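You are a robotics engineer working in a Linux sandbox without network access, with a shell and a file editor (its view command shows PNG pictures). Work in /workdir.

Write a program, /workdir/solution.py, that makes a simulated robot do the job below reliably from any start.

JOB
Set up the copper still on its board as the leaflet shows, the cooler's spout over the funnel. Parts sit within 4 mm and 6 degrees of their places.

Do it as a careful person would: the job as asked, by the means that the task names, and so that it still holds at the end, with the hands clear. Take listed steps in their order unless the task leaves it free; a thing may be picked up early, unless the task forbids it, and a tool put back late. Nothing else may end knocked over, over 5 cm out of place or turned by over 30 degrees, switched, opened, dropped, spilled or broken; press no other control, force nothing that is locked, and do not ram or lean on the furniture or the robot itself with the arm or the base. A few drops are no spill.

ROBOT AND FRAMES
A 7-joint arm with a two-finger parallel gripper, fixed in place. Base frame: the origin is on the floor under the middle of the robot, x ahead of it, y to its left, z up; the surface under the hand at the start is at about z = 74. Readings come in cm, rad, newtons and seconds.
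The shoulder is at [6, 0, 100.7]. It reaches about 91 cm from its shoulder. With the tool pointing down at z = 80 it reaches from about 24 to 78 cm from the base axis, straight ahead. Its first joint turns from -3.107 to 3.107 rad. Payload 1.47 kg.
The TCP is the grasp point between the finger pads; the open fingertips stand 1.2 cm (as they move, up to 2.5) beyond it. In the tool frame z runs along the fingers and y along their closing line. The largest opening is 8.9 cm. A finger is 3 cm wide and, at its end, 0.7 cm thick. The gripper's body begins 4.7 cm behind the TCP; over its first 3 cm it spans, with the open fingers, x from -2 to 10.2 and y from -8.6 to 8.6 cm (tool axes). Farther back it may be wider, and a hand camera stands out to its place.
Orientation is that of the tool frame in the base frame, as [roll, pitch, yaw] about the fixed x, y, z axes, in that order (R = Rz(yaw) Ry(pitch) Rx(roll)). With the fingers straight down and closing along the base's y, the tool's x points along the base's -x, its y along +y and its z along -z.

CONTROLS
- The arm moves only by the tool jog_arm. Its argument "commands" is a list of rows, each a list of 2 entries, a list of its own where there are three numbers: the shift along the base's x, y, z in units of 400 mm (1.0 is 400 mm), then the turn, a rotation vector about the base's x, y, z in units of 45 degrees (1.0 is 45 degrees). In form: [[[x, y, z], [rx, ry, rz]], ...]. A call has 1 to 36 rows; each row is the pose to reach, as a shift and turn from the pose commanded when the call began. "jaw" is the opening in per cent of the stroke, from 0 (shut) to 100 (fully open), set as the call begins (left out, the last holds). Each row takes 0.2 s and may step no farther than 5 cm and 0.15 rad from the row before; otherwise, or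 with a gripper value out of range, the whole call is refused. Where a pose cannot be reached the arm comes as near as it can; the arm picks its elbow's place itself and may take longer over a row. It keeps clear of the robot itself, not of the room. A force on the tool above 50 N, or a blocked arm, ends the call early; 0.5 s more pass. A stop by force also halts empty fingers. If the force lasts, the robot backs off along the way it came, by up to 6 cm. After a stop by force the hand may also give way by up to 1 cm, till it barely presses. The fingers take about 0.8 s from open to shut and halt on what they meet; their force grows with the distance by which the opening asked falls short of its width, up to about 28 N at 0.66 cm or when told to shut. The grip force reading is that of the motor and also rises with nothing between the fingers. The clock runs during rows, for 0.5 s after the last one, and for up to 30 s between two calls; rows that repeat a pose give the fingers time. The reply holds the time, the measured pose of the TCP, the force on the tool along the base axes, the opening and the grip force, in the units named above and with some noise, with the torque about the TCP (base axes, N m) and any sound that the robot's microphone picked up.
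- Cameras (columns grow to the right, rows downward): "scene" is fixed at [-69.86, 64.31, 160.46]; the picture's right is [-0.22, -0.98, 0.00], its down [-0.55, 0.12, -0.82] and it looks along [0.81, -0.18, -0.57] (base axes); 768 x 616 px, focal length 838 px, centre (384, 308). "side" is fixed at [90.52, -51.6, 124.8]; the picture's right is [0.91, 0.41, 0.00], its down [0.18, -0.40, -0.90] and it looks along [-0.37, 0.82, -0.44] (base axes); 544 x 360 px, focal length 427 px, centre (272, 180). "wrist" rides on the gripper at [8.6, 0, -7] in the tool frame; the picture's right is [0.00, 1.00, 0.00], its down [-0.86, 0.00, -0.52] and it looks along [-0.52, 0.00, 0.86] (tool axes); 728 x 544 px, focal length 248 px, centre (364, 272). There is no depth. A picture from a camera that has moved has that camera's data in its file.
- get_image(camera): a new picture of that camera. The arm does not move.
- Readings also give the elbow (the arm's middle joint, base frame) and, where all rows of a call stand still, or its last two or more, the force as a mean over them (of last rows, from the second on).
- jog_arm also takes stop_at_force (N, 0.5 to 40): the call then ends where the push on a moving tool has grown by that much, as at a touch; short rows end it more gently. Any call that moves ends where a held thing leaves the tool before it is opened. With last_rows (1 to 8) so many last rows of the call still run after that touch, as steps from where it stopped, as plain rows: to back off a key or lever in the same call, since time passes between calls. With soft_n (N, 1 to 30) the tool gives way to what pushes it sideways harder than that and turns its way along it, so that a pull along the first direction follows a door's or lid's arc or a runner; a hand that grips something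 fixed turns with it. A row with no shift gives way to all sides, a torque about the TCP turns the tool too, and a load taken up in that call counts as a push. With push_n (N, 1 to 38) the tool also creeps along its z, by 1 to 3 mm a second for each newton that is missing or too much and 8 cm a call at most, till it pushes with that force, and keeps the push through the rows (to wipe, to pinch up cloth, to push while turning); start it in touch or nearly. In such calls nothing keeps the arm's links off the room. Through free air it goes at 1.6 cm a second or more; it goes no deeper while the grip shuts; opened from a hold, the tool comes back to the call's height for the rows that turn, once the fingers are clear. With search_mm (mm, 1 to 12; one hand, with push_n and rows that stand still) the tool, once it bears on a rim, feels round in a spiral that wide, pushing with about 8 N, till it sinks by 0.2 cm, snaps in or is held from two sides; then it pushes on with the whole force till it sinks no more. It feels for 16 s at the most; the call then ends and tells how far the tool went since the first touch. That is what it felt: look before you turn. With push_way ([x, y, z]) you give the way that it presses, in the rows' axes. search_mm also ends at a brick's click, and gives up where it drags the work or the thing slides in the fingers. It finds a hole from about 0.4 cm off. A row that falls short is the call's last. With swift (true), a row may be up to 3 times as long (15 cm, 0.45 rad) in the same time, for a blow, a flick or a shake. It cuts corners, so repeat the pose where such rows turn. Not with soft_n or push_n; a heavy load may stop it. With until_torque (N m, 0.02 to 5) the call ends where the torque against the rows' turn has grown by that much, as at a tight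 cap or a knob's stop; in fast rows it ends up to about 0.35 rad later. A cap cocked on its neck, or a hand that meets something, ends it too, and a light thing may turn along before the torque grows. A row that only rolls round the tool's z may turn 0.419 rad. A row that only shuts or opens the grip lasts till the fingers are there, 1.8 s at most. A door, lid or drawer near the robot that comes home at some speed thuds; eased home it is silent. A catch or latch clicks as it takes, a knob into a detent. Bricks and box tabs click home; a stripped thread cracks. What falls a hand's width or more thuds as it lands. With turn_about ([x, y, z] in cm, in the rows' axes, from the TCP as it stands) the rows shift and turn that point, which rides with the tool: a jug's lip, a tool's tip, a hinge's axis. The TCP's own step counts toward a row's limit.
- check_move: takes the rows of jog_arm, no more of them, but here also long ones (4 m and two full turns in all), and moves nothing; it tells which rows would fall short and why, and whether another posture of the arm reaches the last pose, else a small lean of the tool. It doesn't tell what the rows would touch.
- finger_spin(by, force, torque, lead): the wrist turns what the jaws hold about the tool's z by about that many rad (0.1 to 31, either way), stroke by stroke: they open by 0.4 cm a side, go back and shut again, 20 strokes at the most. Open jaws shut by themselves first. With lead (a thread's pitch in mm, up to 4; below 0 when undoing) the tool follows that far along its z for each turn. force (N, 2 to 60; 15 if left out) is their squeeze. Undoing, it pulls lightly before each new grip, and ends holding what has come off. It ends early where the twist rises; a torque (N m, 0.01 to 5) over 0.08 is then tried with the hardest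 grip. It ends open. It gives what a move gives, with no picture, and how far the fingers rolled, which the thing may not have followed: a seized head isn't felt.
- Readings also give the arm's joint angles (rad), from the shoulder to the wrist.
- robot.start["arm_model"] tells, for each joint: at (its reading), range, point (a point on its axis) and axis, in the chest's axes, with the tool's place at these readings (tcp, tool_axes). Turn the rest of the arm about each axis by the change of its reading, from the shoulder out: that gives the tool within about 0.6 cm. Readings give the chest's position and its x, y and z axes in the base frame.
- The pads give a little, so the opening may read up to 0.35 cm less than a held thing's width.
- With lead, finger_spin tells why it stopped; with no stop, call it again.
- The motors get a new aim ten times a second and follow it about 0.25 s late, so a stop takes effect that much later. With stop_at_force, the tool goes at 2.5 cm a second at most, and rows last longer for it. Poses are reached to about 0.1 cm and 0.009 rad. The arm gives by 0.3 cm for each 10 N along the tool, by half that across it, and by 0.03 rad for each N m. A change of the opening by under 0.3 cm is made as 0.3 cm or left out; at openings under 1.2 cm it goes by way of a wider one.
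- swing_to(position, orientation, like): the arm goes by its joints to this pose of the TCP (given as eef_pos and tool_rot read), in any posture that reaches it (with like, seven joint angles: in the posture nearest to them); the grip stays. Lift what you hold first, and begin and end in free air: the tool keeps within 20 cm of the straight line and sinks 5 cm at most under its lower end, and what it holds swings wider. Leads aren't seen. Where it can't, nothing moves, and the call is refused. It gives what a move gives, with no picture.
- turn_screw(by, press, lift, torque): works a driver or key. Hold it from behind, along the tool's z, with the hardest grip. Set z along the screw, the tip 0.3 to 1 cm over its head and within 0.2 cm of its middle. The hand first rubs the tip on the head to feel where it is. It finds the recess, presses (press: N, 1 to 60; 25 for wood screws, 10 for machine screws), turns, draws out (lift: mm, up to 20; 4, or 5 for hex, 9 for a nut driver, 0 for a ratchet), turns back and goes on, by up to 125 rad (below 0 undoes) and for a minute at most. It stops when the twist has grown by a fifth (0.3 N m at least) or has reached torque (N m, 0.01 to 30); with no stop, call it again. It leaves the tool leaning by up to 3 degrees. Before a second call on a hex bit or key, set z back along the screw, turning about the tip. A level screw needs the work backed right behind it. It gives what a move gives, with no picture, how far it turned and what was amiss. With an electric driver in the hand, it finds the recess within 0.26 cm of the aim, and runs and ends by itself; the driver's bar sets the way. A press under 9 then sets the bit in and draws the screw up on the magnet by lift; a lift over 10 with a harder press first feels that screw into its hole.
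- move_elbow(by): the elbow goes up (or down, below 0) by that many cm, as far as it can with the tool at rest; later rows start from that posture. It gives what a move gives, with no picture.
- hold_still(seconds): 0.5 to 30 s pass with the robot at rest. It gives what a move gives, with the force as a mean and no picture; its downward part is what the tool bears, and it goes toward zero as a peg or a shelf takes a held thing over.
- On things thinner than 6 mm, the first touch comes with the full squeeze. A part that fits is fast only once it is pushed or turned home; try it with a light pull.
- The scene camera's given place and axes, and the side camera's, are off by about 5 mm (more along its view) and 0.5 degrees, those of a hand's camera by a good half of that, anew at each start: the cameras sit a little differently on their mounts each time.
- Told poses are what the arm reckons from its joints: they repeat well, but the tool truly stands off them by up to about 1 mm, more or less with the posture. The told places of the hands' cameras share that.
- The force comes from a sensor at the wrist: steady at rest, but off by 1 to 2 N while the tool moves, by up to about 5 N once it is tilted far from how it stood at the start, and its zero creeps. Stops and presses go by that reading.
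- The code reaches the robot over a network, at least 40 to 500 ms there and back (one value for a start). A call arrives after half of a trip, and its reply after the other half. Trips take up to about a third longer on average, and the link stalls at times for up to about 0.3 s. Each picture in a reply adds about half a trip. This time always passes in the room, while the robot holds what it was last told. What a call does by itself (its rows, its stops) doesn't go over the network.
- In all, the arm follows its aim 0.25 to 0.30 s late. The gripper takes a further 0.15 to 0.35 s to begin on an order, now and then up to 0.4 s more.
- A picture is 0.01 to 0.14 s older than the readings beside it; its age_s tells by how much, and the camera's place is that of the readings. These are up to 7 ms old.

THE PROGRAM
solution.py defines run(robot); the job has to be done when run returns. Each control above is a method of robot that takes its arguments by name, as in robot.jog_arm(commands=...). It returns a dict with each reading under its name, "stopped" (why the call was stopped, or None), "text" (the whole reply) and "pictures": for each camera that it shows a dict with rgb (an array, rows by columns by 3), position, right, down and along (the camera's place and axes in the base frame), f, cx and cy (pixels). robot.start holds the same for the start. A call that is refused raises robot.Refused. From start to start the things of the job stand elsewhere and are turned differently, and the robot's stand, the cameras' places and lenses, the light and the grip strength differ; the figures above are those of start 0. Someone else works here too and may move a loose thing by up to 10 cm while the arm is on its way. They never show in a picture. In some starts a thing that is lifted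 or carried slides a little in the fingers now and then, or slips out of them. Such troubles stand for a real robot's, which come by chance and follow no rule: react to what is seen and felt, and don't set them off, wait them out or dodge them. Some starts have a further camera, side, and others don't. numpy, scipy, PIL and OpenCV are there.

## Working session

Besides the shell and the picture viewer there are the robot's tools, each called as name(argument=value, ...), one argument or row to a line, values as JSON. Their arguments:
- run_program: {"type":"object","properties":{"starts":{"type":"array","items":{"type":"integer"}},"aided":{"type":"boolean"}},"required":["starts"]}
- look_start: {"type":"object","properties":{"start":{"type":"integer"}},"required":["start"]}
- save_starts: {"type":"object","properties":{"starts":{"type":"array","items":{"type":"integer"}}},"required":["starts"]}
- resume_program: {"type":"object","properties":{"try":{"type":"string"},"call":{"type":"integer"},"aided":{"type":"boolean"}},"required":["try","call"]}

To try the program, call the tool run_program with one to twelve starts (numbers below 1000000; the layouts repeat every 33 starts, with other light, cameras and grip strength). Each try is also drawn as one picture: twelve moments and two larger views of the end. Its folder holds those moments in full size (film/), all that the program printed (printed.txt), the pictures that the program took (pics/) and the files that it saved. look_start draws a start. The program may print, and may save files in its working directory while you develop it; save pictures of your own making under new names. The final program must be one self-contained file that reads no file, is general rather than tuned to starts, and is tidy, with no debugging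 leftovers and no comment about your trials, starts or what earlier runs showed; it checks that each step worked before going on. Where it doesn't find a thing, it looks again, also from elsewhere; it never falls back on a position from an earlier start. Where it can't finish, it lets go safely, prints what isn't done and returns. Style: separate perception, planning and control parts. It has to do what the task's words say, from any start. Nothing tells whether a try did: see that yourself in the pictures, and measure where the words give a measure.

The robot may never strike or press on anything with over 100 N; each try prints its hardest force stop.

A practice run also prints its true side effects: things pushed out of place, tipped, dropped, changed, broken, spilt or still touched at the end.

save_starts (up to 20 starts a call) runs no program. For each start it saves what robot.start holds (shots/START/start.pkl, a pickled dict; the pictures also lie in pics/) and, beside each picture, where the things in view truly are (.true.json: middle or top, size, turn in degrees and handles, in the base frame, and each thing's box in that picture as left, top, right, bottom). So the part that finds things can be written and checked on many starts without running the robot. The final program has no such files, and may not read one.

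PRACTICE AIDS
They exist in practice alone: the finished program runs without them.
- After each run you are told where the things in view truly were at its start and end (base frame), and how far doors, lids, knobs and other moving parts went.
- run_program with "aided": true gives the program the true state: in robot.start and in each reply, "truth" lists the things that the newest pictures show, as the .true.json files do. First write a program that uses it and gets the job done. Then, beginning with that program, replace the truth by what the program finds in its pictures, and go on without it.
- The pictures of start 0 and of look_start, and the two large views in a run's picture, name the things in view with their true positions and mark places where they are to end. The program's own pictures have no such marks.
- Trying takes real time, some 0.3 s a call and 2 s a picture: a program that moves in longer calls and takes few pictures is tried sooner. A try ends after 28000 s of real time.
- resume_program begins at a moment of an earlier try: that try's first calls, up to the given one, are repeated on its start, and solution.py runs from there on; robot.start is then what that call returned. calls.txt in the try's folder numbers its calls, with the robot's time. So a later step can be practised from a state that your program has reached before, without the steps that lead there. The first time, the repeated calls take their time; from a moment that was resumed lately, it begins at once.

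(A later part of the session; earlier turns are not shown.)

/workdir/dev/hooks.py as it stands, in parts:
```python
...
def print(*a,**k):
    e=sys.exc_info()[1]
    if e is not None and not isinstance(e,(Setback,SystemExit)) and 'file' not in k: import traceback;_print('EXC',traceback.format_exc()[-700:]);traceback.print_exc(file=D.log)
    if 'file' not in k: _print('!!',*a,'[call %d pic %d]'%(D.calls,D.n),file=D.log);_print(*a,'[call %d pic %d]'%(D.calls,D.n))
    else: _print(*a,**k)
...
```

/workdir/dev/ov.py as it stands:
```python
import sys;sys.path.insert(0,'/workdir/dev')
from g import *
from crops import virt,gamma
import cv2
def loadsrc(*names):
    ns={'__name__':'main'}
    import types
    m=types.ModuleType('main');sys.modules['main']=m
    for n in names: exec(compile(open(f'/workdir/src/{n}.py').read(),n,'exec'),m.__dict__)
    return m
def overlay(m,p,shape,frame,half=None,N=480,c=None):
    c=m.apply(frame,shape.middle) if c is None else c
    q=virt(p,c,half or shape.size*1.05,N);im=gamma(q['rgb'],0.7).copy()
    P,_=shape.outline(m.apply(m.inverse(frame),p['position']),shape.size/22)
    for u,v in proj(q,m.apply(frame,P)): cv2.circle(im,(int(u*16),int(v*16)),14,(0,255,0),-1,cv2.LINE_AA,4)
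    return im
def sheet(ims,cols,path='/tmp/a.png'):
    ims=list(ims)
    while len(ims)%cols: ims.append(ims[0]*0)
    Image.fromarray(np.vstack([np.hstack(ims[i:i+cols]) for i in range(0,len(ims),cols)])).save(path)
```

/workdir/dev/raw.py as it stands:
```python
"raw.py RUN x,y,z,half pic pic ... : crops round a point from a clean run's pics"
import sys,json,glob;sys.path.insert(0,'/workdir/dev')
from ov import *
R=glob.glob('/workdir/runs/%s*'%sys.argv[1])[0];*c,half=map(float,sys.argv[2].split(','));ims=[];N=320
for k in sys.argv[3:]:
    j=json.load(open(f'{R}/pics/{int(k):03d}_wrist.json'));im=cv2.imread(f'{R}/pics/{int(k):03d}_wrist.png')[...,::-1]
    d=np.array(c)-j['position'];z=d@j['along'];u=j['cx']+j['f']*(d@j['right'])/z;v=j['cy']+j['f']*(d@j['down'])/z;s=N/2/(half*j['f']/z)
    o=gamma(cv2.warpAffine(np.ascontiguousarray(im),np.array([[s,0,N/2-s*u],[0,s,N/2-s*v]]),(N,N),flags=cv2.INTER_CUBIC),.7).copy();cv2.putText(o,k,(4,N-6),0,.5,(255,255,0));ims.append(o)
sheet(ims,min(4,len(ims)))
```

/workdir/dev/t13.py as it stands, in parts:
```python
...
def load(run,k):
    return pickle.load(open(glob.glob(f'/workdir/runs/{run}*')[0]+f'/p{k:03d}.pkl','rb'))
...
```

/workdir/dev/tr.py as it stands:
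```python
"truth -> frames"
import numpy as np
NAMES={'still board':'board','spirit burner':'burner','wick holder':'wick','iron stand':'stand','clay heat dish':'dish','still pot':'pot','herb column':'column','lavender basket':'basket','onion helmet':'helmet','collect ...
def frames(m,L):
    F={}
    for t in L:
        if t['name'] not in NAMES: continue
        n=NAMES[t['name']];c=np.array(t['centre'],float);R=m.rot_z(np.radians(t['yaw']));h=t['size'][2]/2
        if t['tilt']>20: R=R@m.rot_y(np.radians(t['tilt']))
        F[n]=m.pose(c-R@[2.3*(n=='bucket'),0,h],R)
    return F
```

View /tmp/ends.png

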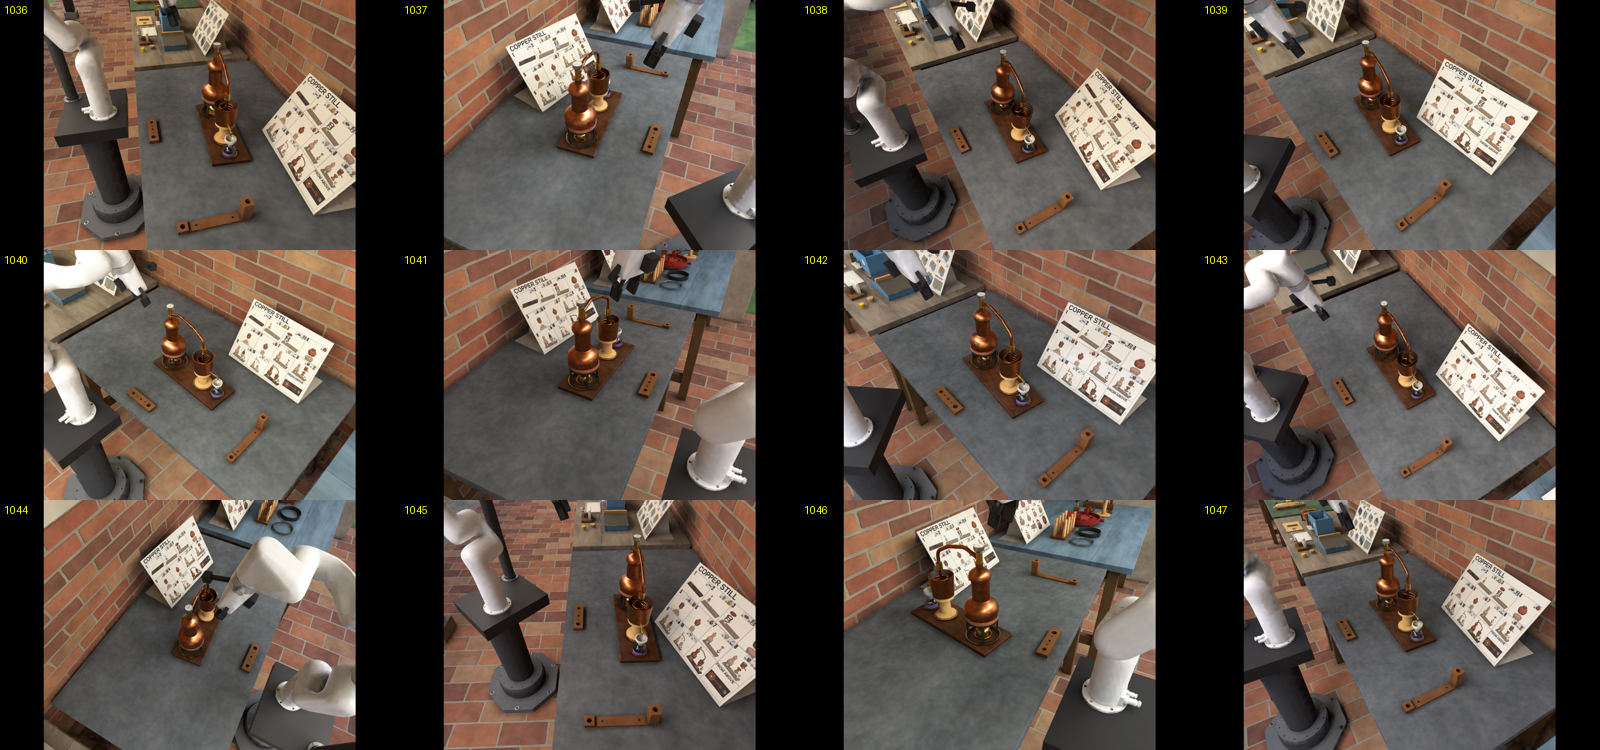

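run_program(
  starts=[1048,1049,1050,1051,1052,1053,1054,1055,1056],
  aided=false,
)

```text
start 1048: the program ran to its end; ended at 569 s after 205 calls; force stops 0; side effects: none; picture: runs/041_start1048/film.png
truly, at the start (base frame, cm): still board middle [23.2, 56.3, 75.1], turned 1.0 degrees; spirit burner middle [-8.2, 58.5, 76.1], turned -68.0 degrees; wick holder middle [-1.4, 58.7, 75.7], turned 147.0 degrees; iron stand middle [-1.0, 71.8, 77.9], turned -89.0 degrees; clay heat dish middle [-22.0, 62.4, 75.0], turned 82.0 degrees; still pot middle [3.9, 36.3, 78.2], turned -17.0 degrees; herb column middle [20.9, 42.5, 76.9], turned 13.0 degrees; lavender basket middle [17.4, 69.2, 77.0], turned 152.0 degrees; onion helmet middle [43.6, 35.1, 77.7], turned -123.0 degrees; collecting flask middle [33.0, 34.3, 76.8], turned 37.0 degrees; enamel funnel middle [32.4, 41.7, 75.9], turned 89.0 degrees; cooler pedestal middle [52.1, 66.1, 78.6], turned -175.0 degrees; cooler bucket middle [53.9, 49.2, 78.3], turned 0.0 degrees; cooling coil middle [55.8, 36.0, 79.8], turned 73.0 degrees; swan neck pipe middle [66.0, 47.3, 80.1], turned -90.0 degrees; dial thermometer middle [24.7, 35.4, 75.7], turned -93.0 degrees
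truly, at the end (base frame, cm): still board middle [23.2, 56.3, 75.1], turned 1.0 degrees; spirit burner middle [10.7, 56.1, 77.7], turned -81.0 degrees; wick holder middle [10.7, 56.1, 80.1], turned 104.0 degrees; iron stand middle [10.8, 56.1, 79.5], turned -88.0 degrees; clay heat dish middle [10.8, 56.1, 83.8], turned 85.0 degrees; still pot middle [10.7, 56.0, 88.0], turned -15.0 degrees; herb column middle [10.7, 56.1, 93.9], turned 29.0 degrees; lavender basket middle [10.7, 56.1, 95.6], turned 124.0 degrees; onion helmet middle [10.8, 56.1, 99.3], turned -76.0 degrees; collecting flask middle [38.9, 56.6, 78.4], turned 53.0 degrees; enamel funnel middle [38.9, 56.7, 81.6], turned 90.0 degrees; cooler pedestal middle [30.3, 56.5, 80.2], turned -173.0 degrees; cooler bucket middle [32.7, 56.6, 88.5], turned 2.0 degrees; cooling coil middle [30.3, 56.6, 91.1], turned 105.0 degrees; swan neck pipe middle [20.5, 56.4, 101.4], turned 2.0 degrees; dial thermometer middle [10.8, 56.1, 106.5], turned -62.0 degrees
The still is set up.

start 1049: the program ran to its end; ended at 976 s after 356 calls; force stops 0; side effects: none; picture: runs/041_start1049/film.png
truly, at the start (base frame, cm): still board middle [58.4, -28.0, 75.1], turned -93.0 degrees; spirit burner middle [44.4, 1.4, 76.1], turned 3.0 degrees; wick holder middle [29.8, -18.2, 75.8], turned 27.0 degrees; iron stand middle [61.4, 6.4, 77.9], turned 37.0 degrees; clay heat dish middle [38.9, 20.4, 75.0], turned -175.0 degrees; still pot middle [37.1, -8.9, 78.2], turned -90.0 degrees; herb column middle [44.1, -24.3, 76.9], turned -173.0 degrees; lavender basket middle [44.9, -36.2, 77.0], turned -95.0 degrees; onion helmet middle [42.8, -45.3, 77.7], turned 80.0 degrees; collecting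 flask middle [30.5, -44.9, 76.8], turned -9.0 degrees; enamel funnel middle [34.6, -37.9, 75.9], turned -5.0 degrees; cooler pedestal middle [66.0, -62.6, 78.6], turned 0.0 degrees; cooler bucket middle [48.7, -59.5, 78.3], turned -97.0 degrees; cooling coil middle [34.3, -57.1, 79.8], turned 126.0 degrees; swan neck pipe middle [47.2, -71.0, 80.1], turned 180.0 degrees; dial thermometer middle [36.9, -25.3, 75.7], turned -145.0 degrees
truly, at the end (base frame, cm): still board middle [58.4, -28.0, 75.1], turned -93.0 degrees; spirit burner middle [59.1, -15.6, 77.7], turned -23.0 degrees; wick holder middle [59.1, -15.6, 80.1], turned 8.0 degrees; iron stand middle [59.0, -15.5, 79.5], turned 88.0 degrees; clay heat dish middle [59.0, -15.4, 83.8], turned 62.0 degrees; still pot middle [59.0, -15.5, 88.0], turned -96.0 degrees; herb column middle [59.1, -15.6, 93.9], turned -161.0 degrees; lavender basket middle [59.0, -15.6, 95.6], turned -67.0 degrees; onion helmet middle [59.1, -15.5, 99.3], turned 107.0 degrees; collecting flask middle [57.6, -43.7, 78.4], turned 3.0 degrees; enamel funnel middle [57.6, -43.7, 81.6], turned 24.0 degrees; cooler pedestal middle [58.8, -63.4, 78.0], turned -47.0 degrees; cooler bucket middle [40.3, 2.1, 78.3], turned 2.0 degrees; cooling coil middle [34.3, -57.1, 79.8], turned 126.0 degrees; swan neck pipe middle [47.2, -71.0, 80.1], turned 180.0 degrees; dial thermometer middle [36.9, -25.3, 75.7], turned -145.0 degrees
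Setback: the fingers missed the burner.
Setback: the arm did not get through (stopped in row 5: the held thing left the tool; the commanded pose is now the measured one).
Setback: the fingers missed the pedestal.
Setback: the fingers missed the pedestal.
Setback: the fingers missed the pedestal.
Setback: the fingers missed the pedestal.
Setback: the fingers missed the pedestal.
Setback: the fingers missed the pedestal.
Stopped: the pedestal cannot be put in its place.
Not done: pedestal, bucket, coil, pipe, thermometer.

start 1050: the program ran to its end; ended at 719 s after 299 calls; force stops 0; side effects: none; picture: runs/041_start1050/film.png
truly, at the start (base frame, cm): still board middle [53.4, 33.6, 75.1], turned -45.0 degrees; spirit burner middle [40.8, 27.1, 76.1], turned 48.0 degrees; wick holder middle [25.8, 29.8, 75.7], turned 5.0 degrees; iron stand middle [31.7, 68.1, 77.9], turned -141.0 degrees; clay heat dish middle [11.0, 62.3, 75.0], turned -69.0 degrees; still pot middle [17.9, 40.5, 78.2], turned -56.0 degrees; herb column middle [30.2, 53.1, 76.9], turned 153.0 degrees; lavender basket middle [46.2, 21.9, 77.0], turned -38.0 degrees; onion helmet middle [51.9, 12.1, 77.7], turned 53.0 degrees; collecting flask middle [50.3, 1.0, 76.8], turned 21.0 degrees; enamel funnel middle [41.1, 13.4, 75.4], turned 6.0 degrees; cooler pedestal middle [79.2, 19.6, 78.6], turned -84.0 degrees; cooler bucket middle [70.1, 7.8, 78.3], turned -56.0 degrees; cooling coil middle [60.4, -3.0, 79.8], turned 108.0 degrees; swan neck pipe middle [76.5, -2.7, 80.1], turned -135.0 degrees; dial thermometer middle [32.5, 17.0, 75.7], turned 149.0 degrees
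truly, at the end (base frame, cm): still board middle [53.4, 33.6, 75.1], turned -45.0 degrees; spirit burner middle [44.6, 42.5, 77.7], turned 114.0 degrees; wick holder middle [44.6, 42.5, 80.1], turned -10.0 degrees; iron stand middle [44.6, 42.4, 79.5], turned -135.0 degrees; clay heat dish middle [44.6, 42.4, 83.8], turned -114.0 degrees; still pot middle [44.6, 42.4, 88.0], turned -86.0 degrees; herb column middle [44.5, 42.4, 93.9], turned 138.0 degrees; lavender basket middle [44.4, 42.3, 95.6], turned -29.0 degrees; onion helmet middle [44.6, 42.3, 99.3], turned 76.0 degrees; collecting flask middle [64.5, 22.4, 78.4], turned 22.0 degrees; enamel funnel middle [64.5, 22.5, 81.6], turned 37.0 degrees; cooler pedestal middle [58.4, 28.7, 80.2], turned -86.0 degrees; cooler bucket middle [60.1, 27.1, 88.5], turned -42.0 degrees; cooling coil middle [58.5, 28.6, 91.1], turned 136.0 degrees; swan neck pipe middle [51.5, 35.5, 101.4], turned -45.0 degrees; dial thermometer middle [44.6, 42.4, 106.5], turned 164.0 degrees
Setback: the arm did not get through (stopped in row 7: the held thing left the tool; the commanded pose is now the measured one).
Setback: the fingers missed the basket.
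The still is set up.

start 1051: the program ran to its end; ended at 539 s after 207 calls; force stops 0; side effects: none; picture: runs/041_start1051/film.png
truly, at the start (base frame, cm): still board middle [52.4, -19.3, 75.1], turned -90.0 degrees; spirit burner middle [38.9, -12.3, 76.1], turned 127.0 degrees; wick holder middle [31.6, -23.5, 75.7], turned 134.0 degrees; iron stand middle [59.0, 11.1, 77.9], turned -99.0 degrees; clay heat dish middle [35.8, 21.9, 75.0], turned 12.0 degrees; still pot middle [32.5, 1.5, 78.2], turned -83.0 degrees; herb column middle [39.2, -21.1, 76.9], turned 78.0 degrees; lavender basket middle [36.7, -33.6, 77.0], turned -91.0 degrees; onion helmet middle [26.6, -32.7, 77.7], turned -106.0 degrees; collecting flask middle [36.5, -75.6, 76.8], turned 59.0 degrees; enamel funnel middle [31.1, -14.6, 75.9], turned -83.0 degrees; cooler pedestal middle [55.9, -46.8, 78.6], turned 158.0 degrees; cooler bucket middle [43.5, -52.3, 78.3], turned -81.0 degrees; cooling coil middle [29.3, -52.1, 79.8], turned 98.0 degrees; swan neck pipe middle [42.2, -66.0, 80.1], turned 180.0 degrees; dial thermometer middle [40.9, -41.3, 75.7], turned 167.0 degrees
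truly, at the end (base frame, cm): still board middle [52.4, -19.3, 75.1], turned -90.0 degrees; spirit burner middle [52.4, -6.9, 77.7], turned -173.0 degrees; wick holder middle [52.5, -6.9, 80.1], turned 119.0 degrees; iron stand middle [52.3, -6.8, 79.5], turned -89.0 degrees; clay heat dish middle [52.2, -6.8, 83.8], turned -78.0 degrees; still pot middle [52.4, -6.8, 88.0], turned -94.0 degrees; herb column middle [52.3, -6.9, 93.9], turned 93.0 degrees; lavender basket middle [52.3, -6.9, 95.6], turned -60.0 degrees; onion helmet middle [52.4, -6.8, 99.3], turned -60.0 degrees; collecting flask middle [52.4, -35.0, 78.4], turned 90.0 degrees; enamel funnel middle [52.5, -35.0, 81.6], turned -113.0 degrees; cooler pedestal middle [52.5, -26.4, 80.2], turned 174.0 degrees; cooler bucket middle [52.4, -28.7, 88.5], turned -89.0 degrees; cooling coil middle [52.5, -26.3, 91.1], turned 129.0 degrees; swan neck pipe middle [52.5, -16.6, 101.4], turned -90.0 degrees; dial thermometer middle [52.4, -6.8, 106.5], turned 167.0 degrees
The still is set up.

start 1052: the program ran to its end; ended at 546 s after 209 calls; force stops 0; side effects: none; picture: runs/041_start1052/film.png
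truly, at the start (base frame, cm): still board middle [60.4, -25.2, 75.1], turned -84.0 degrees; spirit burner middle [40.9, -11.0, 76.1], turned 178.0 degrees; wick holder middle [32.5, -33.5, 75.7], turned 69.0 degrees; iron stand middle [74.7, 5.5, 77.9], turned -98.0 degrees; clay heat dish middle [51.5, 18.9, 75.0], turned -122.0 degrees; still pot middle [35.6, 0.5, 78.2], turned -102.0 degrees; herb column middle [44.0, -19.2, 76.9], turned -82.0 degrees; lavender basket middle [39.8, -31.0, 77.0], turned 165.0 degrees; onion helmet middle [40.6, -41.5, 77.7], turned -87.0 degrees; collecting flask middle [32.2, -39.7, 76.8], turned -99.0 degrees; enamel funnel middle [29.3, -16.0, 75.9], turned -60.0 degrees; cooler pedestal middle [68.7, -55.9, 78.6], turned -119.0 degrees; cooler bucket middle [49.2, -55.7, 78.3], turned 94.0 degrees; cooling coil middle [35.9, -52.5, 79.8], turned -131.0 degrees; swan neck pipe middle [47.2, -66.0, 80.1], turned 180.0 degrees; dial thermometer middle [57.4, -0.5, 75.7], turned -28.0 degrees
truly, at the end (base frame, cm): still board middle [60.4, -25.2, 75.1], turned -84.0 degrees; spirit burner middle [59.3, -12.8, 77.7], turned -145.0 degrees; wick holder middle [59.4, -12.8, 80.1], turned 135.0 degrees; iron stand middle [59.2, -12.7, 79.5], turned -84.0 degrees; clay heat dish middle [59.2, -12.7, 83.8], turned -176.0 degrees; still pot middle [59.2, -12.8, 88.0], turned -111.0 degrees; herb column middle [59.2, -12.8, 93.9], turned -61.0 degrees; lavender basket middle [59.2, -12.8, 95.6], turned -159.0 degrees; onion helmet middle [59.2, -12.8, 99.3], turned -52.0 degrees; collecting flask middle [62.1, -40.7, 78.4], turned -93.0 degrees; enamel funnel middle [62.1, -40.8, 81.6], turned -102.0 degrees; cooler pedestal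 middle [61.2, -32.0, 80.2], turned -98.0 degrees; cooler bucket middle [61.5, -34.4, 88.5], turned -83.0 degrees; cooling coil middle [61.2, -32.1, 91.1], turned -95.0 degrees; swan neck pipe middle [60.2, -22.5, 101.4], turned -84.0 degrees; dial thermometer middle [59.1, -12.7, 106.5], turned -142.0 degrees
The still is set up.

start 1053: the program ran to its end; ended at 575 s after 216 calls; force stops 0; side effects: none; picture: runs/041_start1053/film.png
truly, at the start (base frame, cm): still board middle [61.9, 29.9, 75.1], turned 140.0 degrees; spirit burner middle [40.4, 28.2, 76.1], turned -125.0 degrees; wick holder middle [37.3, 34.7, 75.7], turned 141.0 degrees; iron stand middle [40.6, 53.6, 77.9], turned -149.0 degrees; clay heat dish middle [13.6, 44.8, 75.0], turned -129.0 degrees; still pot middle [26.1, 31.5, 78.2], turned -46.0 degrees; herb column middle [46.7, 20.5, 76.9], turned 88.0 degrees; lavender basket middle [46.1, 4.9, 77.0], turned -9.0 degrees; onion helmet middle [57.5, 13.4, 77.7], turned -44.0 degrees; collecting flask middle [61.0, 2.3, 76.8], turned -44.0 degrees; enamel funnel middle [52.6, -2.3, 75.9], turned 60.0 degrees; cooler pedestal middle [87.6, 6.9, 78.6], turned 0.0 degrees; cooler bucket middle [74.7, -1.7, 78.3], turned -44.0 degrees; cooling coil middle [92.3, -16.9, 79.8], turned -68.0 degrees; swan neck pipe middle [83.6, -9.7, 80.1], turned -135.0 degrees; dial thermometer middle [37.2, 21.9, 75.7], turned 53.0 degrees
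truly, at the end (base frame, cm): still board middle [61.9, 29.9, 75.1], turned 140.0 degrees; spirit burner middle [71.5, 21.9, 77.7], turned 163.0 degrees; wick holder middle [71.6, 21.9, 80.1], turned 116.0 degrees; iron stand middle [71.5, 21.9, 79.5], turned -130.0 degrees; clay heat dish middle [71.5, 21.9, 83.8], turned -94.0 degrees; still pot middle [71.5, 21.8, 88.0], turned -83.0 degrees; herb column middle [71.5, 21.8, 93.9], turned 77.0 degrees; lavender basket middle [71.5, 21.9, 95.6], turned 10.0 degrees; onion helmet middle [71.5, 21.9, 99.3], turned -39.0 degrees; collecting flask middle [49.9, 40.1, 78.4], turned 5.0 degrees; enamel funnel middle [49.9, 40.1, 81.6], turned 116.0 degrees; cooler pedestal middle [56.6, 34.4, 80.2], turned 35.0 degrees; cooler bucket middle [54.8, 35.8, 88.5], turned 140.0 degrees; cooling coil middle [56.7, 34.4, 91.1], turned -18.0 degrees; swan neck pipe middle [64.1, 28.1, 101.4], turned 140.0 degrees; dial thermometer middle [71.6, 21.9, 106.5], turned -18.0 degrees
The still is set up.

start 1054: the program ran to its end; ended at 526 s after 205 calls; force stops 0; side effects: none; picture: runs/041_start1054/film.png
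truly, at the start (base frame, cm): still board middle [61.8, 28.1, 75.1], turned -53.0 degrees; spirit burner middle [37.9, 22.5, 76.1], turned -54.0 degrees; wick holder middle [33.3, 45.7, 75.7], turned -160.0 degrees; iron stand middle [43.4, 53.8, 77.9], turned 83.0 degrees; clay heat dish middle [19.6, 48.9, 75.0], turned -67.0 degrees; still pot middle [27.6, 29.1, 78.2], turned -67.0 degrees; herb column middle [45.0, 17.8, 76.9], turned -113.0 degrees; lavender basket middle [57.1, 11.9, 77.0], turned -47.0 degrees; onion helmet middle [63.0, 4.1, 77.7], turned -57.0 degrees; collecting flask middle [54.2, -1.8, 76.8], turned 61.0 degrees; enamel funnel middle [48.6, 6.7, 75.9], turned -98.0 degrees; cooler pedestal middle [87.1, 10.0, 78.6], turned -166.0 degrees; cooler bucket middle [76.4, -2.6, 78.3], turned -42.0 degrees; cooling coil middle [66.5, -8.5, 79.8], turned 56.0 degrees; swan neck pipe middle [83.6, -9.7, 80.1], turned -135.0 degrees; dial thermometer middle [34.7, 14.1, 75.7], turned 117.0 degrees
truly, at the end (base frame, cm): still board middle [61.8, 28.1, 75.1], turned -53.0 degrees; spirit burner middle [54.3, 38.2, 77.7], turned 44.0 degrees; wick holder middle [54.3, 38.3, 80.1], turned 147.0 degrees; iron stand middle [54.2, 38.1, 79.5], turned 127.0 degrees; clay heat dish middle [54.2, 38.1, 83.8], turned -165.0 degrees; still pot middle [54.2, 38.1, 88.0], turned -87.0 degrees; herb column middle [54.3, 38.1, 93.9], turned -106.0 degrees; lavender basket middle [54.2, 38.1, 95.6], turned -25.0 degrees; onion helmet middle [54.3, 38.1, 99.3], turned -20.0 degrees; collecting flask middle [71.3, 15.7, 78.4], turned 68.0 degrees; enamel funnel middle [71.2, 15.7, 81.6], turned -61.0 degrees; cooler pedestal middle [66.1, 22.6, 80.2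], turned -144.0 degrees; cooler bucket middle [67.5, 20.8, 88.5], turned -53.0 degrees; cooling coil middle [66.1, 22.6, 91.1], turned 93.0 degrees; swan neck pipe middle [60.3, 30.4, 101.4], turned -53.0 degrees; dial thermometer middle [54.5, 38.2, 106.5], turned 65.0 degrees
The still is set up.

start 1055: the program ran to its end; ended at 647 s after 262 calls; force stops 0; side effects: none; picture: runs/041_start1055/film.png
truly, at the start (base frame, cm): still board middle [63.3, -34.8, 75.1], turned 88.0 degrees; spirit burner middle [35.9, -13.0, 76.1], turned -44.0 degrees; wick holder middle [48.5, -9.9, 75.7], turned 21.0 degrees; iron stand middle [63.7, 5.0, 77.9], turned -50.0 degrees; clay heat dish middle [39.4, 15.6, 75.0], turned -95.0 degrees; still pot middle [37.5, -1.7, 78.2], turned -89.0 degrees; herb column middle [37.8, -24.4, 76.9], turned -63.0 degrees; lavender basket middle [50.0, -30.9, 77.0], turned 139.0 degrees; onion helmet middle [31.6, -38.9, 77.7], turned -54.0 degrees; collecting flask middle [33.0, -51.2, 76.8], turned -102.0 degrees; enamel funnel middle [46.7, -42.9, 75.9], turned -75.0 degrees; cooler pedestal middle [65.7, -64.4, 78.6], turned 126.0 degrees; cooler bucket middle [45.4, -58.9, 78.3], turned -86.0 degrees; cooling coil middle [33.8, -60.6, 79.8], turned -176.0 degrees; swan neck pipe middle [47.2, -71.0, 80.1], turned 180.0 degrees; dial thermometer middle [49.3, -20.6, 75.7], turned 87.0 degrees
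truly, at the end (base frame, cm): still board middle [63.3, -34.8, 75.1], turned 88.0 degrees; spirit burner middle [62.9, -47.4, 77.7], turned -136.0 degrees; wick holder middle [63.0, -47.4, 80.1], turned -22.0 degrees; iron stand middle [63.0, -47.2, 79.5], turned -1.0 degrees; clay heat dish middle [63.0, -47.2, 83.8], turned -37.0 degrees; still pot middle [63.0, -47.3, 88.0], turned -76.0 degrees; herb column middle [63.1, -47.3, 93.9], turned -80.0 degrees; lavender basket middle [63.0, -47.3, 95.6], turned 122.0 degrees; onion helmet middle [63.0, -47.3, 99.3], turned -41.0 degrees; collecting flask middle [63.7, -19.2, 78.4], turned -74.0 degrees; enamel funnel middle [63.7, -19.1, 81.6], turned -32.0 degrees; cooler pedestal middle [63.6, -27.8, 80.2], turned 139.0 degrees; cooler bucket middle [63.7, -25.5, 88.5], turned 89.0 degrees; cooling coil middle [63.6, -27.7, 91.1], turned -148.0 degrees; swan neck pipe middle [63.3, -37.4, 101.4], turned 88.0 degrees; dial thermometer middle [63.1, -47.2, 106.5], turned 101.0 degrees
Setback: the fingers missed the wick.
The still is set up.

start 1056: the program ran to its end; ended at 542 s after 208 calls; force stops 0; side effects: none; picture: runs/041_start1056/film.png
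truly, at the start (base frame, cm): still board middle [45.8, 45.3, 75.1], turned -48.0 degrees; spirit burner middle [17.9, 34.0, 76.1], turned 156.0 degrees; wick holder middle [36.1, 25.5, 75.7], turned 39.0 degrees; iron stand middle [31.4, 77.6, 77.9], turned -65.0 degrees; clay heat dish middle [15.7, 64.7, 75.0], turned -21.0 degrees; still pot middle [14.2, 45.6, 78.2], turned -45.0 degrees; herb column middle [32.9, 32.8, 76.9], turned -49.0 degrees; lavender basket middle [38.0, 17.2, 77.0], turned -133.0 degrees; onion helmet middle [45.3, 22.4, 77.7], turned -47.0 degrees; collecting flask middle [75.4, -3.5, 76.8], turned -42.0 degrees; enamel funnel middle [26.5, 38.9, 75.9], turned -89.0 degrees; cooler pedestal middle [73.3, 23.8, 78.6], turned -35.0 degrees; cooler bucket middle [60.2, 13.3, 78.3], turned -48.0 degrees; cooling coil middle [55.1, 0.9, 79.8], turned -20.0 degrees; swan neck pipe middle [69.5, 4.4, 80.1], turned -135.0 degrees; dial thermometer middle [23.6, 24.9, 75.7], turned 18.0 degrees
truly, at the end (base frame, cm): still board middle [45.8, 45.3, 75.1], turned -48.0 degrees; spirit burner middle [37.4, 54.6, 77.7], turned 64.0 degrees; wick holder middle [37.5, 54.7, 80.1], turned -9.0 degrees; iron stand middle [37.4, 54.6, 79.5], turned -48.0 degrees; clay heat dish middle [37.4, 54.6, 83.8], turned -65.0 degrees; still pot middle [37.4, 54.5, 88.0], turned -66.0 degrees; herb column middle [37.4, 54.6, 93.9], turned -37.0 degrees; lavender basket middle [37.4, 54.6, 95.6], turned -106.0 degrees; onion helmet middle [37.5, 54.6, 99.3], turned -19.0 degrees; collecting flask middle [56.3, 33.7, 78.4], turned -14.0 degrees; enamel funnel middle [56.3, 33.6, 81.6], turned -132.0 degrees; cooler pedestal middle [50.5, 40.1, 80.2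], turned -9.0 degrees; cooler bucket middle [52.1, 38.4, 88.5], turned -48.0 degrees; cooling coil middle [50.5, 40.1, 91.1], turned 24.0 degrees; swan neck pipe middle [44.0, 47.4, 101.4], turned -48.0 degrees; dial thermometer middle [37.5, 54.6, 106.5], turned 15.0 degrees
The still is set up.
```

```bash
cd /workdir && python3 - <<'E'
import sys,json,glob
R='runs/041_start1049'
calls=[l.split() for l in open(R+'/calls.txt')]
imgs=[c for c in calls if c[3]=='get_image']
fs=sorted(glob.glob(R+'/pics/*_wrist.json'))
print(len(imgs),len(fs))
for k in range(45,len(fs)):
    j=json.load(open(fs[k])); print(fs[k][-14:-11],' '.join(imgs[k-1][:2]),*[round(v) for v in j['position']],'|',*[round(v,1) for v in j['along']])
E
sed -n '/^STEPS = /,/^STEP_OF/p' src/b_shapes.py; sed -n '/^class Grip/,/^def in_bend/p' src/b_shapes.py | tail -28
```

```text
99 100
187 156 385.8 63 -60 99 | 0.2 -0.2 -1.0
194 163 399.0 57 -53 109 | -0.0 0.0 -1.0
197 165 400.9 63 -46 109 | -0.0 0.0 -1.0
201 169 406.5 50 -59 109 | -0.0 0.0 -1.0
205 172 440.6 53 -57 106 | -0.0 0.0 -1.0
207 174 442.7 60 -50 106 | -0.0 0.0 -1.0
211 178 447.5 45 -62 106 | -0.0 0.0 -1.0
216 182 485.1 59 -55 97 | -0.5 0.1 -0.9
221 187 502.2 35 12 93 | -0.1 -0.5 -0.9
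226 191 510.9 35 12 97 | -0.0 -0.5 -0.8
228 193 515.3 48 3 107 | -0.2 -0.0 -1.0
230 195 518.9 42 8 107 | 0.0 -0.2 -1.0
232 197 526.5 43 -3 107 | -0.0 0.2 -1.0
238 202 567.1 43 -64 88 | 0.9 0.1 -0.5
246 210 584.0 57 -55 109 | 0.0 -0.0 -1.0
248 212 586.0 63 -47 109 | 0.0 -0.0 -1.0
252 216 590.8 49 -60 109 | 0.0 -0.0 -1.0
256 219 597.1 54 -57 107 | 0.0 -0.0 -1.0
258 221 599.0 61 -50 107 | 0.0 -0.0 -1.0
262 225 603.9 46 -63 107 | 0.0 -0.0 -1.0
267 229 643.6 43 -64 88 | 0.9 0.1 -0.5
273 235 658.3 57 -55 109 | 0.0 -0.0 -1.0
275 237 660.2 63 -47 109 | 0.0 -0.0 -1.0
279 241 665.0 49 -60 109 | 0.0 -0.0 -1.0
283 245 671.7 54 -57 106 | 0.0 -0.0 -1.0
285 247 673.7 61 -50 107 | -0.0 -0.0 -1.0
290 251 678.6 46 -63 107 | 0.0 -0.0 -1.0
295 255 717.7 43 -64 88 | 0.9 0.1 -0.5
301 261 732.5 57 -55 109 | 0.0 -0.0 -1.0
303 263 734.5 63 -47 109 | -0.0 -0.0 -1.0
307 267 739.4 49 -60 109 | 0.0 -0.0 -1.0
311 271 746.4 54 -57 107 | 0.0 -0.0 -1.0
313 273 748.4 61 -50 107 | -0.0 -0.0 -1.0
317 277 753.1 46 -63 107 | 0.0 -0.0 -1.0
322 281 792.7 43 -64 88 | 0.9 0.1 -0.5
329 287 807.6 57 -55 109 | 0.0 -0.0 -1.0
331 289 809.5 63 -47 109 | 0.0 -0.0 -1.0
335 293 814.6 49 -60 109 | 0.0 -0.0 -1.0
339 297 821.3 54 -57 107 | 0.0 -0.0 -1.0
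341 299 823.4 61 -50 106 | -0.0 -0.0 -1.0
345 303 828.5 46 -63 107 | 0.0 -0.0 -1.0
350 307 859.3 43 -64 88 | 0.9 0.1 -0.5
356 313 873.9 57 -55 109 | 0.0 -0.0 -1.0
358 315 875.8 63 -47 109 | 0.0 -0.0 -1.0
362 319 880.6 49 -60 109 | 0.0 0.0 -1.0
366 323 887.6 54 -57 106 | 0.0 -0.0 -1.0
368 325 889.6 61 -50 107 | 0.0 0.0 -1.0
372 329 894.4 46 -63 106 | 0.0 0.0 -1.0
377 333 934.2 43 -64 88 | 0.9 0.1 -0.5
383 339 948.6 57 -55 109 | 0.0 -0.0 -1.0
385 341 950.8 63 -47 109 | 0.0 -0.0 -1.0
389 345 955.9 49 -60 109 | 0.0 -0.0 -1.0
393 349 963.3 54 -57 107 | 0.0 -0.0 -1.0
395 351 965.4 61 -50 107 | -0.0 -0.0 -1.0
399 355 970.2 46 -63 107 | 0.0 -0.0 -1.0
STEPS = [
    Step('burner', 'board', (STILL, 0, 1.6), 0.6, across(2.5, 0.3, 2.5)),
    Step('wick', 'burner', (STILL, 0, 4.4), 1.4, across(1.1, 1.4, 2.4), spares=(across(0.6, 0, 1.3),)),
    Step('stand', 'board', (STILL, 0, 1.6), 6.3, on_wall(1.9, (4.65, 7.2), (4.65, 7.8), -0.045, **AT_LEGS),
         spares=(Grip(0.9, ((5.2, 0, 2.5), (5.2, 0, 5.3)), offset=1.0, **AT_LEGS),)),
    Step('dish', 'stand', (STILL, 0, 8.8), 0.6, on_wall(1.15, (5.1, 0.88), (5.62, 1.9), -0.47, sag=0.13, deeper=0.5)),
    Step('pot', 'dish', (STILL, 0, 9.8), 1.0, across(2.95, 7.1, 8.4), play=0.2),
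    Step('column', 'pot', (STILL, 0, 17.0), 1.1, across(2.9, 1.2, 5.8)),
    Step('basket', 'column', (STILL, 0, 18.6), 4.2, across(0.7, 4.6, 5.8), spares=(across(2.45, 0.2, 2.5),)),
    Step('helmet', 'column', (STILL, 0, 21.6), 3.0, across(1.15, 5.9, 7.4), spares=(across(3.6, 2.8, 3.7),)),
    Step('flask', 'board', (RECEIVER, 0, 1.6), 0.6, across(1.2, 4.3, 5.6), spares=(across(2.52, 0.5, 2.3),)),
    Step('funnel', 'flask', (RECEIVER, 0, 5.7), 1.5, across(2.2, 3.0, 3.8), spares=(across(0.82, 0, 1.5),)),
    Step('pedestal', 'board', (COOLER, 0, 1.6), 0.6, across(4.0, 8.1, 9.2), spares=(across(2.1, 3.0, 6.2),)),
    Step('bucket', 'pedestal', (COOLER, 0, 10.2), 0.6, on_wall(0.7, (4.2, 6.0), (4.4, 8.6), -0.08, fold=1),
         spares=(across(4.08, 0.8, 2.2, fold=1),)),
    Step('coil', 'bucket', (COOLER, 0, 11.3), 7.6, across(1.15, 9.7, 11.6), spares=(across(3.0, 2.5, 6.0),)),
    Step('pipe', 'helmet', ((STILL + COOLER) / 2, 0, 21.7), 1.2,
         Grip(1.2, ((-2.6, 0, 10.4), (1.4, 0, 9.53)), fold=1, spins=1,
              rolls=tuple(np.radians([0, 15, -15, 30, -30, 45, -45])), roll_axis=(0.977, 0, -0.213)),
         spares=(in_bend(1), in_bend(-1))),
    Step('thermometer', 'pipe', (STILL, 0, 30.75), 1.6, across(1.6, 2.4, 3.5), spares=(across(0.38, 0, 1.6),)),
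]
STEP_OF = {step.part: step for step in STEPS}
    until they touch.
    """
    width: float
    band: tuple
    fold: int = SPINS
    spins: int = SPINS
    axes: np.ndarray = field(default_factory=lambda: np.eye(3))
    tilts: tuple = TILTS
    rolls: tuple = (0,)
    roll_axis: tuple = (1, 0, 0)
    slant: float = np.radians(80)
    offset: float = 0.0
    pinch: bool = False
    sag: float = 0.0
    deeper: float = 0.0


def across(radius, low, high, **more):
    """A grip across a round stretch of a part."""
    return Grip(2 * radius, ((0, 0, low), (0, 0, high)), offset=1.0, **more)


def on_wall(width, low, high, roll, **more):
    """A pinch of a wall, between two of its (radius, height) points."""
    return Grip(width, ((0, *low), (0, *high)), rolls=(roll,), pinch=True, **more)


def in_bend(side):
```

View /workdir/runs/041_start1049/film.png

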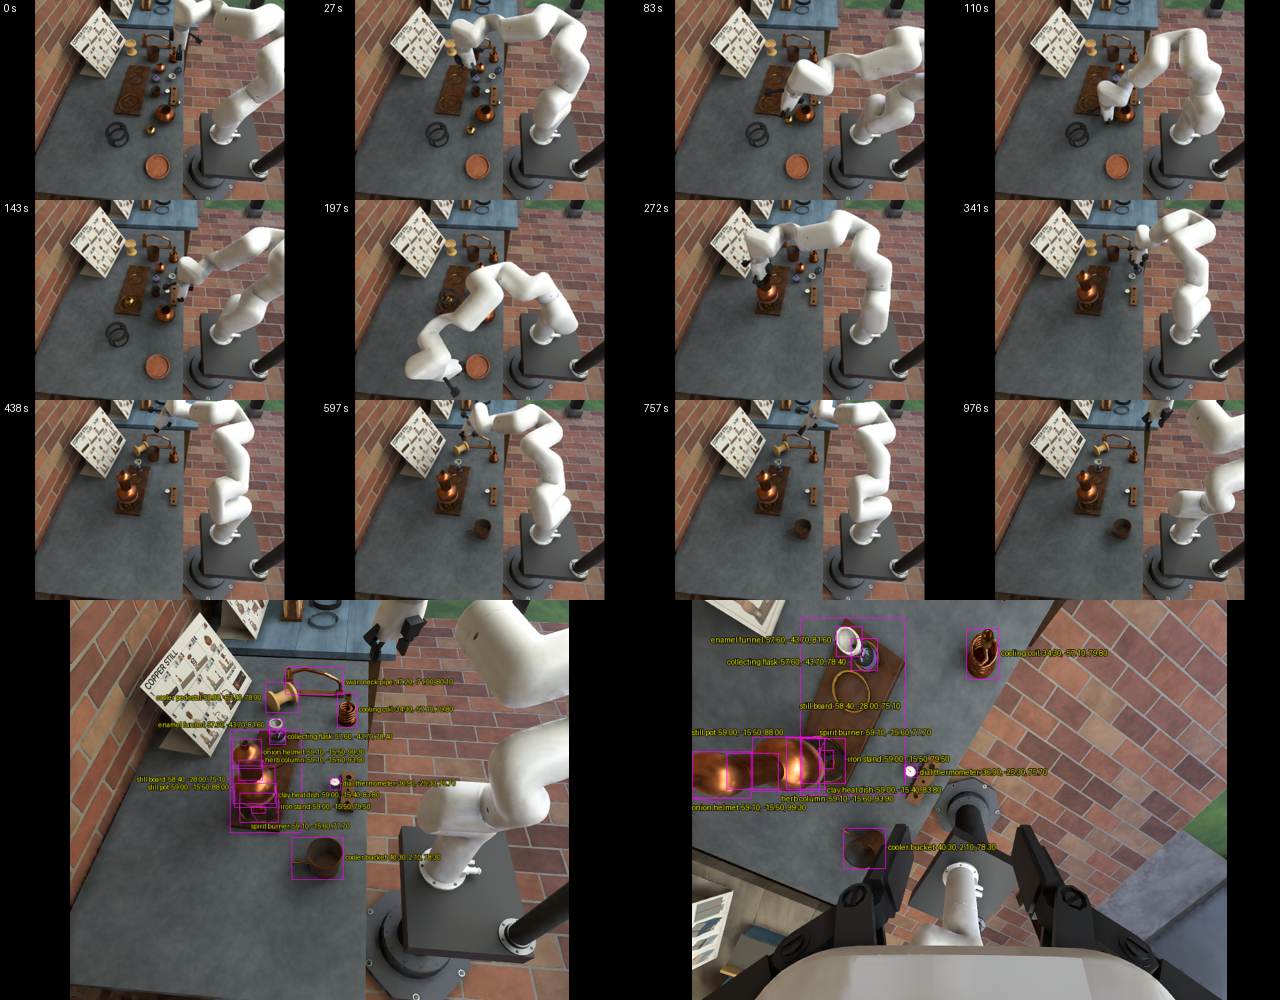

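```bash
cd /workdir && sed -n '200,210p;227,235p' runs/041_start1049/calls.txt | tr '\n' ';'; python3 dev/raw.py 041_start1049 58.8,-63.4,78,12 205 211 238 256 262 267 377 399; cat dev/resume.py; cat dev/cfg.py; cat dev/hooks.py | head -70
```

```text
200 532.6 s swing_to;201 567.1 s jog_arm;202 567.1 s get_image;203 572.1 s jog_arm;204 574.1 s jog_arm;205 575.3 s jog_arm;206 577.1 s jog_arm;207 578.2 s swing_to;208 579.2 s swing_to;209 583.9 s jog_arm;210 584.0 s get_image;227 608.5 s swing_to;228 643.6 s jog_arm;229 643.6 s get_image;230 648.7 s jog_arm;231 650.6 s jog_arm;232 651.8 s jog_arm;233 653.7 s jog_arm;234 658.2 s jog_arm;235 658.3 s get_image;# needs RESUME=(run,pic) defined before; optional STOP_AFTER, SEARCH
_run0=run
def run(robot):
    R=_glob.glob('/workdir/runs/%s*'%RESUME[0])[0];p=pickle.load(open(R+'/p%03d.pkl'%RESUME[1],'rb'));s0=pickle.load(open(R+'/start.pkl','rb'))
    robot.start['pictures']=s0['pictures'];_truth(s0.get('truth'))
    D.job=j=Job(_Robot(robot));w=j.watch;w.mount.nominal=p['nominal'];w.mount.error=p['mount'];w.things=dict(p['things']);w.certainty=dict.fromkeys(w.things,1.0)
    w.bench=p['bench'];w.field=p.get('field',p['bench']);j.unchecked=[];j.lookout.bearing=heading(w.things['board'][:3,3]-SHOULDER)
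    w.placed={s.part for s in STEPS if misfit(s,w.things)<1.5};w.brought=set(w.placed);w.forget(*globals().get('FORGET',()))
    if 'STOP_AFTER' in globals():
        f=j._next_step;j._next_step=lambda:(lambda s:s if s and STEPS.index(s)<=STEPS.index(STEP_OF[STOP_AFTER]) else None)(f());j._inspect=lambda:None
    if 'SEARCH' in globals(): j.lookout.search(np.array(SEARCH))
    j.run();print('real %ds'%(time.time()-D.t0))
import glob as _glob
QUICK=2
MOST_SETBACKS=6
TOPPLE=(1,65,3,-44)
RESUME=('029_start340',48)
survey_views=lambda *a:[]
other_views=lambda *a:[]
_se=Lookout.search
def _se2(s,place):
    s.ns=getattr(s,'ns',0)+1
    if s.ns>3: raise SystemExit
    if not s.wanted or s.ns<4:
        w=s.watch;P=s.photos_from(views_of(np.r_[place[:2],BENCH],24));w.forget(*w.gone(P,w.things));s._find_missing(P,place,26,4)
        if s.wanted: print('NOT FOUND',s.wanted);raise SystemExit
Lookout.search=_se2


# ---- dev hooks ----
import sys,os,pickle,time
sys.path.insert(0,'/workdir/dev')
import tr as _tr
np.set_printoptions(suppress=True,linewidth=200,precision=2)
class _M: pass
_m=_M();_m.rot_z,_m.rot_y,_m.pose=rot_z,rot_y,pose
D=_M();D.truth={};D.raw={};D.n=0;D.calls=0;D.t0=time.time();D.job=None;D.log=open('log.txt','w',buffering=1);D.depth=0
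def _p(*a): print(*a,file=D.log)
_print=print
def print(*a,**k):
    e=sys.exc_info()[1]
    if e is not None and not isinstance(e,(Setback,SystemExit)) and 'file' not in k: import traceback;_print('EXC',traceback.format_exc()[-700:]);traceback.print_exc(file=D.log)
    if 'file' not in k: _print('!!',*a,'[call %d pic %d]'%(D.calls,D.n),file=D.log);_print(*a,'[call %d pic %d]'%(D.calls,D.n))
    else: _print(*a,**k)
def _truth(L):
    if L:
        D.truth.update(_tr.frames(_m,L));D.raw.update({_tr.NAMES.get(t['name'],t['name']):t for t in L})
def _err(name,frame):
    if name not in D.raw or frame is None: return ''
    t=D.raw[name];c=apply(frame,[2.3*(name=='bucket'),0,t['size'][2]/2])
    return 'err %s lean %.1f/%s'%(c-t['centre'],np.degrees(lean_of(frame)),t['tilt'])+(' dyaw %.1f'%np.degrees(wrap(yaw_of(frame)-np.radians(t['yaw']),np.pi/2 if name=='stand' else 2*np.pi)) if has_yaw(name) else '')
class _Robot:
    def __init__(s,r): s.r=r;s.start=r.start;s.Refused=r.Refused;_truth(r.start.get('truth'));pickle.dump(r.start,open('start.pkl','wb'))
    def __getattr__(s,k):
        f=getattr(s.r,k)
        def g(**kw):
            D.calls+=1
            o=f(**kw);_truth(o.get('truth'))
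            if k=='get_image':
                a=D.job.arm;p=dict(o['pictures'][kw['camera']]);p.update(nominal=D.job.watch.mount.nominal,tcp=a.tool[:3,3],R=a.tool[:3,:3],q=a.joints,opening=a.opening,truth=o.get('truth'),things=dict(D.job.watch.things),mount=D.job.watch.mount.error.copy(),call=D.calls,bench=D.job.watch.bench,field=D.job.watch.field,transfer=None if D.job.mover.transfer is None else (D.job.mover.transfer.step.part,D.job.mover.grasp))
                p['rgb']=cv2.imencode('.png',p['rgb'])[1]
                pickle.dump(p,open('p%03d.pkl'%D.n,'wb'));_p(' [pic %d call %d %ds]'%(D.n,D.calls,time.time()-D.t0));D.n+=1
            elif o['stopped'] or k!='jog_arm' or 'short' in o['text'] or 'jaw' in kw or 'stop_at_force' in kw or 'heard' in o['text'] or 'sound' in o['text']:
                _p('  call',D.calls,k,{a:round(b,1) for a,b in kw.items() if a in('jaw','stop_at_force')},'->',np.array(o['eef_pos']),'F',np.array(o['force']),'open',o['opening'],o['grasp_force'],(o['stopped'] or '')[:60],*(['q',np.array(o['joint angles'])] if 'stop_at_force' not in kw else []),*[l for l in o['text'].split('\n') if 'sound' in l or 'heard' in l or 'short' in l])
            return o
        return g
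def _wrapfit(name):
    f=getattr(Watch,name)
    def g(s,what,*a,**k):
        n=getattr(what,'part',what);before=s.things.get(n);t=time.time();r=f(s,what,*a,**k)
        if name=='in_hand': before=s.things[n]
        if name=='at_seat': before=a[0]
        if r is None or (name=='check' and r.score>.5): return r
        mv='' if before is None or r.frame is None else 'moved %s %.1fdeg'%(r.frame[:3,3]-before[:3,3],np.degrees(separation(r.frame,before)[1]))
        _p('  %s %s sc %.2f sup %.2f n %d'%(name,n,r.score,r.support,r.count),mv,_err(n,r.frame),*(('at',r.frame[:3,3],'%.0fs'%(time.time()-t)) if name=='_sight' and r.frame is not None else ()));return r
    setattr(Watch,name,g)
for _n in('follow','in_hand','settle','at_seat','check','_sight'): _wrapfit(_n)
_fa=Watch.find_all
def _fa2(s,*a):
    _fa(s,*a);_p('mount',s.mount.error[:3],np.degrees(s.mount.error[3:]),'missing',s.missing)
Watch.find_all=_fa2
_mv=Mover.move
def _mv2(s,r):
    st=r.step;_p('== %s%s call %d %ds'%(st.part,' ASIDE' if st.spot is not None else '',D.calls,time.time()-D.t0),'tilt %.0f'%np.degrees(np.arccos(-r.grasp[2,2])),to_polar(r.pick),to_polar(r.place),'q3 %.1f'%s.arm.joints[2])
    if st.spot is not None: print('aside',st.part)
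    _mv(s,r)
Mover.move=_mv2
_fd=Mover._feel_down
def _fd2(s,pl):
    r=_fd(s,pl);_p('  touch short %.2f'%r,(s.arm.tool-pl)[:3,3])
    if r>=SEATED: print('jam',s.transfer.step.part,'%.2f'%r)
    return r
Mover._feel_down=_fd2
_cp=Lookout.check_placed
def _cp2(s,step,seat):
    _cp(s,step,seat);n=step.part
    _p('  PLACED',n,'misfit %.2f'%misfit(step,s.watch.things),apply(inverse(s.watch.things['board']),s.watch.things[n][:3,3])-step.place,*(('TRUE',apply(inverse(D.truth['board']),D.truth[n][:3,3])-step.place,D.raw[n]['tilt']) if n in D.truth and 'board' in D.truth else ()))
```

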